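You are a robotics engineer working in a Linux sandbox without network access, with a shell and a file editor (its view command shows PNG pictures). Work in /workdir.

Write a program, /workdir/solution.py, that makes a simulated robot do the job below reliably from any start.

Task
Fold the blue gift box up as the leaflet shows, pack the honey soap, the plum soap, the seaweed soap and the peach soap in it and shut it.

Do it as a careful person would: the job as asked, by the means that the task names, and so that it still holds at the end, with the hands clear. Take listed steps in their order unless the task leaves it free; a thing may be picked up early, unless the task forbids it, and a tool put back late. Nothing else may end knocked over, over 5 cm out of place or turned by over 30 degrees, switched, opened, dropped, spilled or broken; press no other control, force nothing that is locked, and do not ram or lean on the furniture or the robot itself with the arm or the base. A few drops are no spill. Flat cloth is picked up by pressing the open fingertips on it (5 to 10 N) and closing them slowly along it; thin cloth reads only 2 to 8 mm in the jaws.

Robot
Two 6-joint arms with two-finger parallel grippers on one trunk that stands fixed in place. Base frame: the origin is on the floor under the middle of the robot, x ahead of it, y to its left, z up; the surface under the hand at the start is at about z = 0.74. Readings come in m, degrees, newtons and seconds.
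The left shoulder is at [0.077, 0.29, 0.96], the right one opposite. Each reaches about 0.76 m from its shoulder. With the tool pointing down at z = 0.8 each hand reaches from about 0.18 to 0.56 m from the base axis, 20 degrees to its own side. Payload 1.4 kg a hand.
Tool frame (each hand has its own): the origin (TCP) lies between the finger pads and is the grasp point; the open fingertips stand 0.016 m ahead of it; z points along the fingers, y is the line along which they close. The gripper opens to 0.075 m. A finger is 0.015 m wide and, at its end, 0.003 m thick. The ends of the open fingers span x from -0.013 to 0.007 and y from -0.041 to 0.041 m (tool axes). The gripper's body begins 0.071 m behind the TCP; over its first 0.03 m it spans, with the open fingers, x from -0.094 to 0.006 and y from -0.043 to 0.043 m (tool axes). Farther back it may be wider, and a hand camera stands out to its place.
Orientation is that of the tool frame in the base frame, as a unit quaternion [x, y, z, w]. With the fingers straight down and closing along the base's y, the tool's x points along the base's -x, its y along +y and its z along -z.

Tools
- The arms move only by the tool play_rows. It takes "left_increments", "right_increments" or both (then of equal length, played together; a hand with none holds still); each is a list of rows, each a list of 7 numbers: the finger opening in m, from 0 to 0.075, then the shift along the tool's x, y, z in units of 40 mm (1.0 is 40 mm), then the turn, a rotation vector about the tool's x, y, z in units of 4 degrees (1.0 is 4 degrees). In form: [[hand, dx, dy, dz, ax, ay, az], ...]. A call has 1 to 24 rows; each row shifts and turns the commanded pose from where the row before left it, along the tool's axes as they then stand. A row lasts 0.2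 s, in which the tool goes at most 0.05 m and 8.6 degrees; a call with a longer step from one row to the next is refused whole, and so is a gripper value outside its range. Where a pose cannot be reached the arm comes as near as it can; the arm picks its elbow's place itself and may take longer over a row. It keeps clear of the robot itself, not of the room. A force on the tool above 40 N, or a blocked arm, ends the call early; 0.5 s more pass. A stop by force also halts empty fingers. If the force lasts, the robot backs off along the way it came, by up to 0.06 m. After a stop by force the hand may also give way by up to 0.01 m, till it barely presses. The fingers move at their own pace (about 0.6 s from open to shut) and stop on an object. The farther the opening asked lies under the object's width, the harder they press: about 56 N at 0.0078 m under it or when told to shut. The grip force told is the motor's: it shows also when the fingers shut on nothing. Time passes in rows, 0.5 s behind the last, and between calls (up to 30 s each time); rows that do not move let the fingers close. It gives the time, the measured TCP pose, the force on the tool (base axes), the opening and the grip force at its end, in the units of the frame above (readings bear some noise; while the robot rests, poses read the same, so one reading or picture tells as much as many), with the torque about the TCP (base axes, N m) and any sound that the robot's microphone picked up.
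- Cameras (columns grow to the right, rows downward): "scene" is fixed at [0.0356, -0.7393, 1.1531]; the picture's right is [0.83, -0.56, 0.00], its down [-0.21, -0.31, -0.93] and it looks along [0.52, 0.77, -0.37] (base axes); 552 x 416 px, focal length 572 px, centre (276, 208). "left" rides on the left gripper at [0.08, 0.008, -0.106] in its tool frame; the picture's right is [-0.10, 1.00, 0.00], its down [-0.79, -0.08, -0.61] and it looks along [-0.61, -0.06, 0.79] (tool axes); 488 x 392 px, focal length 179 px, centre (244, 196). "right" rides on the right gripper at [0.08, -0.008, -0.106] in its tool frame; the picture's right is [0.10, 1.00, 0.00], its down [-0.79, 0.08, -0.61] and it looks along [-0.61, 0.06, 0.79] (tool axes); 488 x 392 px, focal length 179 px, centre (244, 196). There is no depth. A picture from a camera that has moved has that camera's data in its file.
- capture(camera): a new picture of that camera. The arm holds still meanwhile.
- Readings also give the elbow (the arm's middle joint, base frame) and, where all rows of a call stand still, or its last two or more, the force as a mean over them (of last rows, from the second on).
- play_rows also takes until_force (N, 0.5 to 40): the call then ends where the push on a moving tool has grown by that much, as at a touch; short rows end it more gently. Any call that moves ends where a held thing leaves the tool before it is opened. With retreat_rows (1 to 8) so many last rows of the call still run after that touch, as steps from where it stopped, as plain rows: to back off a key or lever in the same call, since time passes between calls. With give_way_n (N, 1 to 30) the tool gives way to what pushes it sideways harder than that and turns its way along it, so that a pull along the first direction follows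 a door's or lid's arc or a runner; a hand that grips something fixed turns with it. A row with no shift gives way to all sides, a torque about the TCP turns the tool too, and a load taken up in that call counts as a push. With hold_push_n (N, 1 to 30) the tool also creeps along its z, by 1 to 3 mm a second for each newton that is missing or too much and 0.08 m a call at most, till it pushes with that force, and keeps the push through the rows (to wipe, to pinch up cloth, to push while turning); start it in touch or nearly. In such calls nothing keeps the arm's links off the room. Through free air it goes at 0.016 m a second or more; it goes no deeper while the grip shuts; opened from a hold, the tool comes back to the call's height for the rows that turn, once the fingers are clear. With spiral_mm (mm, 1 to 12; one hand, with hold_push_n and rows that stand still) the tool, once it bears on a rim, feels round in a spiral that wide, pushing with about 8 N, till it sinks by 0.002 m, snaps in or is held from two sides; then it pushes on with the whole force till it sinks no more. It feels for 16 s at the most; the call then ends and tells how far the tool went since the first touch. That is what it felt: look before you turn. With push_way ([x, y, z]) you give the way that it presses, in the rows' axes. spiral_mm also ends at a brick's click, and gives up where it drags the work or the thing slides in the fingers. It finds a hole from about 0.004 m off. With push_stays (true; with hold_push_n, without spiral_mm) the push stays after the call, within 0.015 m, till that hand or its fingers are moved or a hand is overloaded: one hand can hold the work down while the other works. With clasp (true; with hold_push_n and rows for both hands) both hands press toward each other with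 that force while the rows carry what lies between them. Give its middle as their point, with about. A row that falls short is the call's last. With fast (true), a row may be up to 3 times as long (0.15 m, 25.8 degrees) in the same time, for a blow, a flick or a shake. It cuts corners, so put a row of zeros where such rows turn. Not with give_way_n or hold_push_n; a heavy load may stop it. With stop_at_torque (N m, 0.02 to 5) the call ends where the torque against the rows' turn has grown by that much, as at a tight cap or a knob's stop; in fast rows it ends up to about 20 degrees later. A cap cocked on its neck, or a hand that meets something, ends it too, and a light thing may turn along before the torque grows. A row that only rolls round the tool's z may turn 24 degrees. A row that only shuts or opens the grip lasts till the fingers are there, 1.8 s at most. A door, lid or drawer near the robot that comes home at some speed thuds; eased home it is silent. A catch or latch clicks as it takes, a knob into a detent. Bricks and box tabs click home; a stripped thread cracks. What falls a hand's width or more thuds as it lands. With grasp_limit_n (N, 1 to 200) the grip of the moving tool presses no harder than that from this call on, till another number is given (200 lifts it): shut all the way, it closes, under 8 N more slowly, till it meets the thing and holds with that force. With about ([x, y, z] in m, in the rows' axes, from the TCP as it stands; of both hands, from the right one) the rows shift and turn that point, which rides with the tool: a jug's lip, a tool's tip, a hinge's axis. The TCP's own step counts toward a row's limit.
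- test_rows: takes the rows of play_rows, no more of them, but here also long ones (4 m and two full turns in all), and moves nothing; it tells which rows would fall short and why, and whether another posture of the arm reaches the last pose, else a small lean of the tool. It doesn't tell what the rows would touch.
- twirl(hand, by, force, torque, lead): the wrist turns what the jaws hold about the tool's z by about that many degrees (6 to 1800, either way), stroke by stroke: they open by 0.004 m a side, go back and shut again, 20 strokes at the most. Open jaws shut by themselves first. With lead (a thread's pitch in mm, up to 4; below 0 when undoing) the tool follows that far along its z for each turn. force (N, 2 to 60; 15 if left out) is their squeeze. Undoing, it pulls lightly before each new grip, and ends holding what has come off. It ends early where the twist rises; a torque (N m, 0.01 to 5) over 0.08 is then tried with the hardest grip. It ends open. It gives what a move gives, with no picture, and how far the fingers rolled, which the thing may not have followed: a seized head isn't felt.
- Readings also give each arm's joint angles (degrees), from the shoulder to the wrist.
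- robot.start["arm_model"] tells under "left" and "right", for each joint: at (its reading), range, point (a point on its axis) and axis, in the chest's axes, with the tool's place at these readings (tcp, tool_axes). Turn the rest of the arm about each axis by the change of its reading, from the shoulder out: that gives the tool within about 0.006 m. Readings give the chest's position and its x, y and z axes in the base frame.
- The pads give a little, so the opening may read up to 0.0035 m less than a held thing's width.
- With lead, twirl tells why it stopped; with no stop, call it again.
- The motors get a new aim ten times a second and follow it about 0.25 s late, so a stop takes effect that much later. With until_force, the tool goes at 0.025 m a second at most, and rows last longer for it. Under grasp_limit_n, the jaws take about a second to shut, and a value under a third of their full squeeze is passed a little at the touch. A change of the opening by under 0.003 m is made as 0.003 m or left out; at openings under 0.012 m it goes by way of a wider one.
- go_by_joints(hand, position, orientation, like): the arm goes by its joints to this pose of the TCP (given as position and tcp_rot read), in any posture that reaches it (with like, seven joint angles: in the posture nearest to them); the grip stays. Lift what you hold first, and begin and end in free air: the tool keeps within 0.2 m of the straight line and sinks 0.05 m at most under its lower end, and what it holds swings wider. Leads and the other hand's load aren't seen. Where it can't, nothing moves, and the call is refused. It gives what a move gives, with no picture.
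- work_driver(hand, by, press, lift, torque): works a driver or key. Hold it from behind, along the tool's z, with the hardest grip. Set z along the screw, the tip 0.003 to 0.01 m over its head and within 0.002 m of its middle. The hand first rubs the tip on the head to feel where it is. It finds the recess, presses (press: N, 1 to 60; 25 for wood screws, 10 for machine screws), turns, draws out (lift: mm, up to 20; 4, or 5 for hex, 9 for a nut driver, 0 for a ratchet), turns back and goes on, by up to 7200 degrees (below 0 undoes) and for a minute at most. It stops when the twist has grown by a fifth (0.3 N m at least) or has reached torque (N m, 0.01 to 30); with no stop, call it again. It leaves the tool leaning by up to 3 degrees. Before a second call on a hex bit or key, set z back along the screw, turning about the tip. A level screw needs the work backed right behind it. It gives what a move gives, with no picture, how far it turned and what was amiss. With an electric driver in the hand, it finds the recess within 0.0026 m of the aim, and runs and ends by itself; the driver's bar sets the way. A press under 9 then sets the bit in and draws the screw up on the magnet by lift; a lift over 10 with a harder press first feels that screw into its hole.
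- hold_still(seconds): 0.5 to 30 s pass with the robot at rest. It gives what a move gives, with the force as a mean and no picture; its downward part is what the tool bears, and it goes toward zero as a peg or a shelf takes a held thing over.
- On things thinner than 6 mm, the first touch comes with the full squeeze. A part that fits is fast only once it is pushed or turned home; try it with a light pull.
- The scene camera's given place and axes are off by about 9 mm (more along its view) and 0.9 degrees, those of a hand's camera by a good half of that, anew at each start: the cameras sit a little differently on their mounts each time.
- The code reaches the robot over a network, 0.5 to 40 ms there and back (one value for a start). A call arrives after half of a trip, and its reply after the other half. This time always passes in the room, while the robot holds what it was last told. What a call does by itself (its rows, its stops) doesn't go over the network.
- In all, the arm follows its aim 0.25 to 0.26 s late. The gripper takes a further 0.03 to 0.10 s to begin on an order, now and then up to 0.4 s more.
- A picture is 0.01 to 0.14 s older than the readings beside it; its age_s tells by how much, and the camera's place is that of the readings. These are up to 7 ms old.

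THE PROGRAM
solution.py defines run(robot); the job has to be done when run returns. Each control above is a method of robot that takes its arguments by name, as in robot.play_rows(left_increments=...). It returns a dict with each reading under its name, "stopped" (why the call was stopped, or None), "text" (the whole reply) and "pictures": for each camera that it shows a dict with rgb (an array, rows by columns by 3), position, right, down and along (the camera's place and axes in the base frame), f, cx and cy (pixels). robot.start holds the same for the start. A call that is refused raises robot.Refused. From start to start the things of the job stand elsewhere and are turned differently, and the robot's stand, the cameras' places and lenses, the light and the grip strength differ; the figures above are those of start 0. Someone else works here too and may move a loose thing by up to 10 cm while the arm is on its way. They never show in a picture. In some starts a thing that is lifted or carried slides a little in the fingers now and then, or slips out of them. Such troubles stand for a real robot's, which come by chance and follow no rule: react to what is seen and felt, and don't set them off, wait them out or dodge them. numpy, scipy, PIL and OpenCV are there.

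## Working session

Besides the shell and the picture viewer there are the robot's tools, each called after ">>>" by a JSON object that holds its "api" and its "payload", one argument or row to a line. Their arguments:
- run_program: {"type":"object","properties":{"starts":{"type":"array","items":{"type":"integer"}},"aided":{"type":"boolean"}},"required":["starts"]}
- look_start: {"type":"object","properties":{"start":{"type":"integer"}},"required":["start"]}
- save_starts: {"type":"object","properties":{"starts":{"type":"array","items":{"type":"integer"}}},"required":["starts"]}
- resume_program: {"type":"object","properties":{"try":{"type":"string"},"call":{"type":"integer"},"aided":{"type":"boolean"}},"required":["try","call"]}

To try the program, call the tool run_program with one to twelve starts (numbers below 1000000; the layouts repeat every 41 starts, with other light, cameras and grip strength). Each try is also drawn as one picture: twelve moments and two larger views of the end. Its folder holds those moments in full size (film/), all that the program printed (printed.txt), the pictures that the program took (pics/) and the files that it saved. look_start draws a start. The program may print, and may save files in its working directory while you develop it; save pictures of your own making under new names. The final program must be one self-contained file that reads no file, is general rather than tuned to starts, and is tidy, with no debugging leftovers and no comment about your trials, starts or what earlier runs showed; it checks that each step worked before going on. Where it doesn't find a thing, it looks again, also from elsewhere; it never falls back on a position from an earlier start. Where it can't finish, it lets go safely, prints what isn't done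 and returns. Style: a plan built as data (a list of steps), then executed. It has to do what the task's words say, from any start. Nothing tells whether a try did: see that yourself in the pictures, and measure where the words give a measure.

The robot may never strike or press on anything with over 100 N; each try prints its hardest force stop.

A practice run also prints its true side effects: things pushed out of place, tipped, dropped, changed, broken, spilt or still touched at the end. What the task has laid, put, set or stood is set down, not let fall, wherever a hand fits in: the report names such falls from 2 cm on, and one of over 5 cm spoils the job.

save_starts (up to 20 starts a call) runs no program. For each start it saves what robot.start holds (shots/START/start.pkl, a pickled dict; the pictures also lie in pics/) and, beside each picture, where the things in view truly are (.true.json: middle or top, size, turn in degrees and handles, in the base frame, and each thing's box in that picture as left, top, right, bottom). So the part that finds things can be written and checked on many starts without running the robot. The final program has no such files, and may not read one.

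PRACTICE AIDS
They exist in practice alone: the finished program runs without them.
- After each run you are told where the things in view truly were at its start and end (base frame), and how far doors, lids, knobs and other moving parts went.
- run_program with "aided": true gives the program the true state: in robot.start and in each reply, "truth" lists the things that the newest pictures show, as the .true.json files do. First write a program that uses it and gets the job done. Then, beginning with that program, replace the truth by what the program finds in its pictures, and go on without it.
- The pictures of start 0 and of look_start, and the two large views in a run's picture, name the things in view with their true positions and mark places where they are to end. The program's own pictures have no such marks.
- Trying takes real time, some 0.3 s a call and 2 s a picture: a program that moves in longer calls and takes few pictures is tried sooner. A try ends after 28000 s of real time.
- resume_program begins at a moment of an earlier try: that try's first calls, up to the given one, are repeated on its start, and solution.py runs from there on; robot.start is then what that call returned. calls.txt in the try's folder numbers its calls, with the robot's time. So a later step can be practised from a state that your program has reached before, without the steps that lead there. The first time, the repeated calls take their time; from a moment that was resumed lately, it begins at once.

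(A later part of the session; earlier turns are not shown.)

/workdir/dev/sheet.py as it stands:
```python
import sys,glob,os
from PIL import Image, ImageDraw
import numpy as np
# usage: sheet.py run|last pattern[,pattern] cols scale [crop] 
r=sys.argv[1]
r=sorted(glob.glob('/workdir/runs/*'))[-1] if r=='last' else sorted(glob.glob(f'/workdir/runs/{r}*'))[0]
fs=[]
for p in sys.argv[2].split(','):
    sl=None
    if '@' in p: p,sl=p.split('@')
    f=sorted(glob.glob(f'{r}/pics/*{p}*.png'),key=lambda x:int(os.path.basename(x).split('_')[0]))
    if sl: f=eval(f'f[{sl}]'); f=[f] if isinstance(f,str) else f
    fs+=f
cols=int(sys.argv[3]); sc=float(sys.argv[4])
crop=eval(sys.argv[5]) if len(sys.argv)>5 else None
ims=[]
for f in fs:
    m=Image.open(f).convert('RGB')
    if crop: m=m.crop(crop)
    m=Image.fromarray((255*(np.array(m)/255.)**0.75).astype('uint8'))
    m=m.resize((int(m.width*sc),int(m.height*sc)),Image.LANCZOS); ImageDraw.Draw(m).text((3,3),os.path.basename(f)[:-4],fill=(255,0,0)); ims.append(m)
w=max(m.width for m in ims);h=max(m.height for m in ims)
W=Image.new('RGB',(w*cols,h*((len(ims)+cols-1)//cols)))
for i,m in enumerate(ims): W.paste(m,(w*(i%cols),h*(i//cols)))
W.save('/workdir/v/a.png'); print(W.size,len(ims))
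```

>>> {"api": "resume_program", "payload": {
  "try": "066_start23",
  "call": 388,
  "aided": true
}}

```text
start 23: the program ran to its end; ended at 639 s after 91 calls; force stops 0; side effects: none; picture: runs/067_start23/film.png
truly, at the start (base frame, m): blue gift box middle [0.444, -0.01, 0.75], turned -90.0 degrees; honey soap middle [0.576, 0.369, 0.758], turned -109.0 degrees; blue gift box inside top [0.448, -0.01, 0.751], turned -90.0 degrees; plum soap middle [0.37, -0.324, 0.758], turned -51.0 degrees; seaweed soap middle [0.493, 0.327, 0.758], turned 129.0 degrees; peach soap middle [0.5, -0.272, 0.758], turned 41.0 degrees; blue gift box right front ear middle [0.36, -0.128, 0.75], turned to -0.0 degrees (shut 90.0, open 0.0); blue gift box front wall middle [0.358, -0.01, 0.75], turned to 0.0 degrees (shut 90.0, open 0.0); blue gift box right outer wall middle [0.444, -0.136, 0.75], turned to 0.0 degrees (shut 90.0, open 0.0); blue gift box right wall top middle [0.444, -0.168, 0.75], turned to -0.0 degrees (shut 90.0, open 0.0); blue gift box left front ear middle [0.36, 0.108, 0.75], turned to -0.0 degrees (shut 90.0, open 0.0); blue gift box right inner wall middle [0.444, -0.2, 0.75], turned to -0.0 degrees (shut 90.0, open 0.0); blue gift box left outer wall middle [0.444, 0.116, 0.75], turned to 0.0 degrees (shut 90.0, open 0.0); blue gift box right back ear middle [0.528, -0.128, 0.75], turned to 0.0 degrees (shut 90.0, open 0.0); blue gift box back wall middle [0.53, -0.01, 0.75], turned to -0.0 degrees (shut 90.0, open 0.0); gift box work board middle [0.528, -0.01, 0.744], turned -90.0 degrees
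truly, at the end (base frame, m): blue gift box middle [0.4, -0.018, 0.75], turned -94.0 degrees; honey soap middle [0.401, 0.035, 0.76], turned 177.0 degrees; blue gift box inside top [0.404, -0.019, 0.751], turned -94.0 degrees; plum soap middle [0.399, -0.044, 0.76], turned -4.0 degrees; seaweed soap middle [0.398, -0.006, 0.76], turned -4.0 degrees; peach soap middle [0.393, -0.082, 0.76], turned 175.0 degrees; blue gift box left lid wing middle [0.446, 0.076, 0.867], turned to 63.7 degrees (shut 90.0, open 0.0); blue gift box lid middle [0.459, -0.023, 0.865], turned to -1.7 degrees (shut 90.0, open 0.0); blue gift box left wall top middle [0.407, 0.075, 0.81], turned to 89.4 degrees (shut 90.0, open 0.0); blue gift box tuck flap middle [0.456, -0.022, 0.946], turned to 15.6 degrees (shut 90.0, open 0.0); blue gift box right wall top middle [0.394, -0.112, 0.81], turned to 91.5 degrees (shut 90.0, open 0.0); blue gift box right front ear middle [0.362, -0.11, 0.779], turned to 89.5 degrees (shut 90.0, open 0.0); blue gift box left inner wall middle [0.407, 0.072, 0.781], turned to 89.9 degrees (shut 90.0, open 0.0); blue gift box front wall middle [0.344, -0.014, 0.78], turned to 89.5 degrees (shut 90.0, open 0.0); blue gift box left outer wall middle [0.407, 0.077, 0.78], turned to 89.5 degrees (shut 90.0, open 0.0); blue gift box right lid wing middle [0.431, -0.113, 0.867], turned to 77.2 degrees (shut 90.0, open 0.0)
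truly, parts that move: blue gift box right front ear turns from 90 (shut) to 0 (open) degrees: -0 at the start, -0 to 89.5 on the way, 89.5 at the end; blue gift box front wall turns from 90 (shut) to 0 (open) degrees: 0 at the start, 0 to 90 on the way, 89.5 at the end; blue gift box right outer wall turns from 90 (shut) to 0 (open) degrees: 0 at the start, 0 to 89.6 on the way, 89.6 at the end; blue gift box right wall top turns from 90 (shut) to 0 (open) degrees: -0 at the start, -0 to 91.8 on the way, 91.5 at the end; blue gift box left front ear turns from 90 (shut) to 0 (open) degrees: -0 at the start, -0 to 89.5 on the way, 89.5 at the end; blue gift box right inner wall turns from 90 (shut) to 0 (open) degrees: -0 at the start, -0 to 87.8 on the way, 87.8 at the end; blue gift box left outer wall turns from 90 (shut) to 0 (open) degrees: 0 at the start, 0 to 89.6 on the way, 89.5 at the end; blue gift box right back ear turns from 90 (shut) to 0 (open) degrees: 0 at the start, 0 to 89.5 on the way, 89.5 at the end
```

```bash
cd /workdir; dev/log | sed -E 's/(bw|fw|lbe|lfe|liw|low|lwt|rbe|rfe|riw|row|rwt)=[-0-9]+ //g'
```

```text
STEP 34 hold lid #388
  #389  l=-10 rlw=-11 [0.393, -0.016, 0.75] -93.0 
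 t568  l [ 59.  70. 110.] err [-0. -0.  1.] F [-0.3  0.1 -0.2] g1.1
  #395 pinched l=2 rlw=-11 [0.397, -0.016, 0.75] -93.0 
 t570  l [ 49.  70. 110.] err [ 1.  1. -4.] F [ 0.2  0.7 -6. ] g1.1
  #398 held l=12 rlw=-11 [0.397, -0.016, 0.75] -93.0 
STEP 35 wing #398
  #399  l=12 rlw=-11 [0.397, -0.016, 0.75] -93.0 
 t574  r [  18. -107.  105.] err [-1.  2.  0.] F [-0.4  0.6  0.3] g0.0
  #403 60 l=12 rlw=59 [0.397, -0.016, 0.75] -93.0 
 t576  r [ 24. -69. 110.] err [ 1. -1. -0.] F [ 1.6  1.7 -0.1] g0.0
  #406 135 l=12 rlw=153 [0.397, -0.016, 0.75] -93.0 
  #410 rel l=12 rlw=77 [0.397, -0.016, 0.75] -93.0 
STEP 36 tuck #410
 t586  r [ -9. -10. 174.] err [28.  2. 14.] F [-3.8  0.5 -3.7] g0.0
  #414 60 l=13 rlw=77 tf=16 [0.397, -0.016, 0.75] -93.0 
 t588  r [  9. -10. 141.] err [26.  5. 25.] F [-0.3  0.4 -4.4] g0.0
  #417 118 l=13 rlw=77 tf=38 [0.397, -0.016, 0.75] -93.0 
  #422 rel l=13 rlw=77 tf=16 [0.395, -0.017, 0.75] -94.0 
STEP 37 free #422
  #426 free l=2 rlw=77 tf=16 [0.394, -0.017, 0.75] -93.0 
STEP 38 hold #426
  #427  l=2 rlw=77 tf=16 [0.394, -0.017, 0.75] -93.0 
 t604  r [-56. -54.  44.] err [ 2. -1.  1.] F [ 0.2  1.  -9.1] g1.5
STEP 39 wing #430
  #431  l=1 rlw=77 tf=16 [0.4, -0.018, 0.75] -94.0 
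 t608  l [ 27. 107. 112.] err [-2.  1. -2.] F [ 0.1 -2.  -0.5] g0.0
  #435 60 llw=60 l=6 rlw=77 tf=16 [0.4, -0.018, 0.75] -94.0 
 t610  l [ 34.  69. 115.] err [1. 0. 2.] F [ 0.6 -1.3 -0.4] g0.0
  #438 135 llw=127 l=-5 rlw=77 tf=14 [0.4, -0.018, 0.75] -94.0 
  #442 rel llw=64 l=-2 rlw=77 tf=14 [0.4, -0.018, 0.75] -94.0 
STEP 40 go #442
STEP 41 shut #444
  #445  llw=64 l=-2 rlw=77 tf=14 [0.4, -0.018, 0.75] -94.0 
 t621  r [ 31. -45. 173.] err [-4. -3. -7.] F [-0.  -0.1  0.1] g0.0
  #450 on llw=64 l=-2 rlw=77 tf=14 [0.4, -0.018, 0.75] -94.0 
 t624  r [-24. -45. 142.] err [-2. -4. -7.] F [-0.1 -0.1  0.4] g0.0
  #454 30 llw=64 l=-2 rlw=77 tf=14 [0.4, -0.018, 0.75] -94.0 
 t625  r [-46. -45. 109.] err [ 1. -4. -3.] F [-0.2 -0.3  0.5] g0.0
  #458 50 llw=64 l=-2 rlw=77 tf=14 [0.4, -0.018, 0.75] -94.0 
 t629  l [ -3.  40. 114.] err [-5.  1. -6.] F [-0.2  0.6  1.4] g0.0
  #462 top llw=64 l=-2 rlw=77 tf=16 [0.4, -0.018, 0.75] -94.0 
 t630  l [ -8.  40. 108.] err [-12.   6. -10.] F [-0.1  0.3  0.7] g0.0
 t630  r [-36. -45.  95.] err [15. -2. 12.] F [ 0.2  0.2 -0.4] g0.0
  #466 tuck llw=64 l=-2 rlw=77 tf=16 [0.4, -0.018, 0.75] -94.0 
 t632  l [-20.  40.  86.] err [-8.  4. -6.] F [ 0.2 -0.3 -0.8] g0.0
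 t632  r [-47. -45.  70.] err [16. -1. 13.] F [-0.   0.  -0.2] g0.0
  #470 in llw=64 l=-2 rlw=77 tf=16 [0.4, -0.018, 0.75] -94.0 
 t636  l [-24.  40.  63.] err [-18.  23. -27.] F [-0.2  0.  -0.8] g0.0
  #475 home llw=64 l=-2 rlw=77 tf=16 [0.4, -0.018, 0.75] -94.0 
 t638  l [-24.  40. 133.] err [-1.  1. -4.] F [-0.5  0.6  1.8] g0.0
  #479 off llw=64 l=-2 rlw=77 tf=16 [0.4, -0.018, 0.75] -94.0 
```

```bash
cd /workdir; ls runs/067_start23/pics | grep png | tr '\n' ' ' | head -c 400; python3 dev/sheet.py last "scene@7:9,right@3:5" 2 1.6 "(100,30,488,330)"
```

```text
450_scene.png 455_scene.png 456_left.png 458_scene.png 459_left.png 460_scene.png 463_scene.png 464_right.png 466_scene.png 467_right.png 470_scene.png 471_right.png 474_scene.png 475_right.png 477_scene.png 478_right.png 482_scene.png 483_right.png 486_scene.png 487_left.png 488_scene.png 492_scene.png 495_scene.png 496_left.png 498_scene.png 499_left.png 502_scene.png 503_left.png 506_scene.png (1240, 960) 4
```

View /workdir/v/a.png

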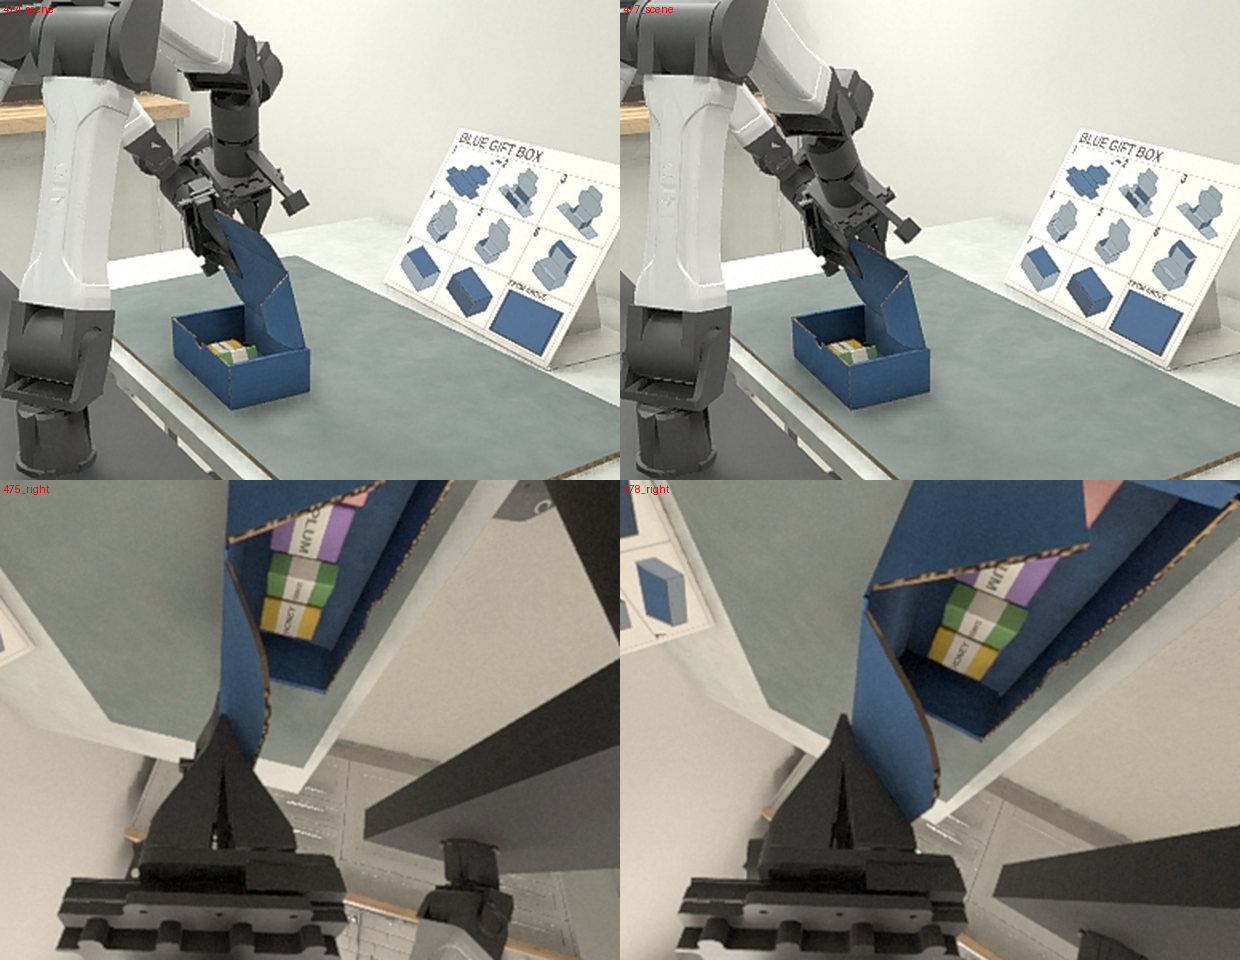

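```bash
cd /workdir && wc -l dev/*.py && cat dev/core.py && cat dev/model.py
```

```text
  222 dev/core.py
    9 dev/des.py
   54 dev/devtail.py
   75 dev/dry.py
   29 dev/e1.py
   57 dev/fitcoll.py
   34 dev/kin.py
   68 dev/lib0.py
  121 dev/lib1.py
   11 dev/mk.py
   48 dev/model.py
   37 dev/opt.py
   20 dev/rect.py
    5 dev/rect2.py
   25 dev/sheet.py
  498 dev/steps.py
   25 dev/x_pry.py
   12 dev/x_t.py
 1350 total
import math

import cv2
import numpy as np
from scipy.optimize import least_squares
from scipy.spatial.transform import Rotation


def vec(*a):
    return np.array(a, float)


def rot(axis, deg):
    x, y, z = np.asarray(axis, float) / np.linalg.norm(axis)
    k = np.array([[0, -z, y], [z, 0, -x], [-y, x, 0]])
    return np.eye(3) + sin(deg) * k + (1 - cos(deg)) * k @ k


def sin(deg):
    return math.sin(math.radians(deg))


def cos(deg):
    return math.cos(math.radians(deg))


def rx(deg):
    return rot((1, 0, 0), deg)


def ry(deg):
    return rot((0, 1, 0), deg)


def rz(deg):
    return rot((0, 0, 1), deg)


def rotvec(R):
    return Rotation.from_matrix(R).as_rotvec()


def turned(v):
    return Rotation.from_rotvec(v).as_matrix()


def wrap(deg):
    return (deg + 180) % 360 - 180


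BOARD = 0.749
HANDS = ('left', 'right')
SIDE = {'left': 1, 'right': -1}
OTHER = {'left': 'right', 'right': 'left'}
DOWN = np.diag([-1.0, 1.0, -1.0])
TIP = vec(0.002, 0, 0.016)
JOINTS = [0, 1, 3, 4, 5, 6]
JOINT_STIFFNESS = vec(80, 80, 80, 11, 10, 10)


class Trouble(Exception):
    """A move or a step did not go as planned."""


class Arm:
    """Kinematics of one arm."""

    def __init__(self, model, chest, chest_axes):
        self.at = np.array(model['at'])[JOINTS]
        self.range = np.array(model['range'])[JOINTS]
        self.point = np.array(model['point'])[JOINTS] @ chest_axes + chest
        self.axis = np.array(model['axis'])[JOINTS] @ chest_axes
        self.axis /= np.linalg.norm(self.axis, axis=1)[:, None]
        self.tcp = np.array(model['tcp']) @ chest_axes + chest
        self.axes = Rotation.from_matrix((np.array(model['tool_axes']) @ chest_axes).T).as_matrix()

    def forward(self, q):
        R, t, points, axes = np.eye(3), np.zeros(3), [], []
        for point, axis, angle in zip(self.point, self.axis, q - self.at):
            points.append(R @ point + t)
            axes.append(R @ axis)
            turn = rot(axis, angle)
            t = t + R @ (point - turn @ point)
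            R = R @ turn
        return R @ self.tcp + t, R @ self.axes, np.array(points), np.array(axes)

    def inverse(self, p, R, q):
        for _ in range(60):
            at, axes_at, points, axes = self.forward(q)
            error = np.r_[p - at, 0.2 * rotvec(R @ axes_at.T)]
            if np.linalg.norm(error) < 5e-5:
                break
            J = np.r_[np.cross(axes, at - points).T, 0.2 * axes.T]
            step = np.degrees(np.linalg.solve(J.T @ J + 1e-4 * np.eye(6), J.T @ error))
            q = np.clip(q + step * min(1, 15 / abs(step).max()), self.range[:, 0], self.range[:, 1])
        return q, np.linalg.norm(error)


class Way:
    """A waypoint: the tool's point `at` goes to p, turned as R, with that opening, pushing with `push`."""

    def __init__(self, p, R, grip=0.0, at=TIP, push=(0, 0, 0)):
        self.p, self.R, self.grip = np.array(p, float), R, grip
        self.at, self.push = np.array(at, float), np.array(push, float)

    def but(self, shift=(0, 0, 0), **changes):
        return Way(**{**vars(self), 'p': self.p + shift, **changes})

    def toward(self, end, part):
        p = self.p + self.R @ (end.at - self.at)
        return Way(p + part * (end.p - p), self.R @ turned(part * rotvec(self.R.T @ end.R)),
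                   end.grip, end.at, self.push + part * (end.push - self.push))

    def gentle(self, end, part):
        """How much of the way one row may cover, so that the fingers come down slowly on the box and the board."""
        start, here, last = (self.toward(end, f).height() for f in (0, part, 1))
        return np.interp(here, (0.02, 0.04, 0.085, 0.13), (0.005, 0.011, 0.012, 0.04)) / max(start - last, 1e-6)

    def height(self):
        tips = [TIP + (0, side * self.grip / 2, 0) - self.at for side in (-1, 1)]
        return min((self.p + self.R @ tip)[2] for tip in tips) - BOARD


class Rig:
    """Moves both hands through waypoints and keeps track of what they were told."""

    def __init__(self, robot):
        self.robot, self.last = robot, robot.start
        chest, axes = np.array(self.last['chest position']), np.array(self.last['chest axes'])
        self.arm = {h: Arm(self.last['arm_model'][h], chest, axes) for h in HANDS}
        self.told, self.way, self.q, self.clicks = {}, {}, {}, 0
        for hand in HANDS:
            self.sync(hand, min(0.075, self.opening(hand)))

    def pose(self, hand):
        return np.array(self.last[hand + '_position']), Rotation.from_quat(self.last[hand + '_tcp_rot']).as_matrix()

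    def joints(self, hand):
        return np.array(self.last[hand + '_joint angles'])[JOINTS]

    def opening(self, hand):
        return self.last[hand + '_grip_width']

    def point(self, hand):
        p, R = self.pose(hand)
        return p + R @ self.way[hand].at

    def sync(self, hand, grip):
        p, R = self.told[hand] = self.pose(hand)
        self.q[hand] = self.joints(hand)
        self.way[hand] = Way(p + R @ TIP, R, grip)

    def margin(self, hand, ways):
        """How many degrees the joints have to spare at these waypoints; below zero where they are out of reach."""
        arm, q, spare = self.arm[hand], self.arm[hand].at, 90
        for way in ways:
            q, error = arm.inverse(way.p - way.R @ way.at, way.R, q)
            spare = min(spare, -1000 * error if error > 1e-3 else np.minimum(q - arm.range[:, 0], arm.range[:, 1] - q).min())
        return spare

    def aim(self, hand, way):
        """The pose to ask for, so that the soft joints push as the waypoint says."""
        arm, p = self.arm[hand], way.p - way.R @ way.at
        q, error = arm.inverse(p, way.R, self.q[hand])
        if error > 1e-3:
            raise Trouble('the %s hand cannot reach %s' % (hand, way.p.round(3)))
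        self.q[hand] = q
        if not way.push.any():
            return p, way.R
        a, A, points, axes = arm.forward(q)
        b, B = arm.forward(q + np.degrees(np.cross(axes, way.p - points) @ way.push / JOINT_STIFFNESS))[:2]
        return p + b - a, B @ A.T @ way.R

    def push(self, hand):
        """The force of the tool, from how far its joints trail their aim."""
        arm, q = self.arm[hand], self.joints(hand)
        a, A, points, axes = arm.forward(q)
        (p, R), (told_p, told_R) = self.pose(hand), self.told[hand]
        lag = np.radians(arm.inverse(a + told_p - p, told_R @ R.T @ A, q)[0] - q)
        weight = vec(1, 1, 1, 4, 4, 4)
        levers = np.cross(axes, a + A @ self.way[hand].at - points)
        return np.linalg.lstsq(levers * weight[:, None], weight * JOINT_STIFFNESS * lag, rcond=None)[0]

    def torque(self, hand):
        """The torque on the tool about its working point."""
        lever = self.pose(hand)[0] - self.point(hand)
        return np.array(self.last[hand + '_ft_torque']) + np.cross(lever, self.last[hand + '_ft_force'])

    def move(self, ways, step=0.03, turn=8, newton=3.0, **options):
        """Plays lists of waypoints, by hand, side by side. step, turn and newton limit the change per row."""
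        ways = {h: w if isinstance(w, list) else [w] for h, w in ways.items()}
        told, now, rows = dict(self.told), dict(self.way), {h: [] for h in ways}
        for k in range(max(map(len, ways.values()))):
            ends = {h: w[min(k, len(w) - 1)] for h, w in ways.items()}
            count = 1
            for h, end in ends.items():
                start = now[h].toward(end, 0)
                count = max(count, np.linalg.norm(end.p - start.p) / step, np.linalg.norm(end.push - start.push) / newton,
                            np.degrees(np.linalg.norm(rotvec(start.R.T @ end.R))) / turn)
            count, done = math.ceil(count - 1e-6), 0.0
            while done < 1 - 1e-6:
                done = min(1.0, done + min(1 / count, *(now[h].gentle(end, done) for h, end in ends.items())))
                aims = {h: self.aim(h, now[h].toward(end, done)) for h, end in ends.items()}
                parts = math.ceil(max(max(np.linalg.norm(p - told[h][0]) / 0.048, 1,
                                          np.degrees(np.linalg.norm(rotvec(told[h][1].T @ R))) / 8.4)
                                      for h, (p, R) in aims.items()))
                for h, (p, R) in aims.items():
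                    shift, spin, axes = (p - told[h][0]) / parts, rotvec(told[h][1].T @ R) / parts, told[h][1]
                    for _ in range(parts):
                        rows[h].append([float(ends[h].grip), *(axes.T @ shift / 0.04), *(np.degrees(spin) / 4)])
                        axes = axes @ turned(spin)
                    told[h] = p, R
            now.update(ends)
        self.told, self.way = told, now
        for i in range(0, len(next(iter(rows.values()))), 24):
            self.last = self.robot.play_rows(**{h + '_increments': r[i:i + 24] for h, r in rows.items()}, **options)
            self.clicks += self.last['text'].count('click')
            if self.last['stopped'] or 'out of reach' in self.last['text']:
                for h in ways:
                    self.sync(h, now[h].grip)
                raise Trouble('a move ended early: %s' % (self.last['stopped'] or 'out of reach'))


# The box. Its frame: origin under the middle of the base, x toward the lid, y along the creases of the long walls.
CARD = 0.002
DEPTH, WIDTH, WALL = 0.056, 0.096, 0.06
MIRROR = np.diag([1.0, -1.0, 1.0])
EAR = [(0.057, 0.0935), (0.057, 0.142), (0.062, 0.147), (0.098, 0.147), (0.114, 0.116), (0.115, 0.0935)]


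def both_sides(half):
    return half + [(x, -y) for x, y in reversed(half)]


def make_panels():
    """name: (parent, a point of its crease, the way from the crease into the panel, outline), all as the blank lies flat."""
    panels = {
        'base': (None, (0, 0), (1, 0), both_sides([(-0.056, 0.096), (0.056, 0.096)])),
        'front': ('base', (-0.056, 0), (-1, 0), both_sides([(-0.1156, 0.0935), (-0.056, 0.0935)])),
        'back': ('base', (0.056, 0), (1, 0), both_sides([(0.056, 0.0935), (0.116, 0.0935)])),
        'lid': ('back', (0.116, 0), (1, 0), both_sides([(0.116, 0.0878), (0.2257, 0.0878)])),
        'tuck': ('lid', (0.2257, 0), (1, 0), both_sides([(0.2257, 0.086), (0.26, 0.086), (0.273, 0.08), (0.279, 0.066)])),
    }
    for side, s in SIDE.items():
        for name, parent, y, outline in (
                ('outer', 'base', 0.096, [(-0.056, 0.096), (-0.056, 0.156), (0.056, 0.156), (0.056, 0.096)]),
                ('top', side + ' outer', 0.156, [(-0.056, 0.156), (-0.056, 0.1606), (0.056, 0.1606), (0.056, 0.156)]),
                ('inner', side + ' top', 0.1606, [(-0.053, 0.1606), (-0.053, 0.2195), (0.053, 0.2195), (0.053, 0.1606)]),
                ('front ear', 'front', 0.0935, [(-x, y) for x, y in EAR]),
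                ('back ear', 'back', 0.0935, EAR),
                ('wing', 'lid', 0.0878, [(0.118, 0.0878), (0.133, 0.112), (0.152, 0.128), (0.176, 0.136), (0.202, 0.136), (0.223, 0.0878)])):
            panels[side + ' ' + name] = (parent, (0, s * y), (0, s), [(a, s * b) for a, b in outline])
    return panels


PANELS = make_panels()


def panel_frames(folds):
    """Where each panel stands in the box's frame, as (R, t), with the creases folded by these angles."""
    frames = {}
    for name, (parent, crease, outward, _) in PANELS.items():
        if parent is None:
            frames[name] = np.eye(3), np.zeros(3)
            continue
        R, t = frames[parent]
        point, turn = vec(*crease, CARD / 2), rot((outward[1], -outward[0], 0), folds.get(name, 0))
        frames[name] = R @ turn, t + R @ (point - turn @ point)
    return frames
```

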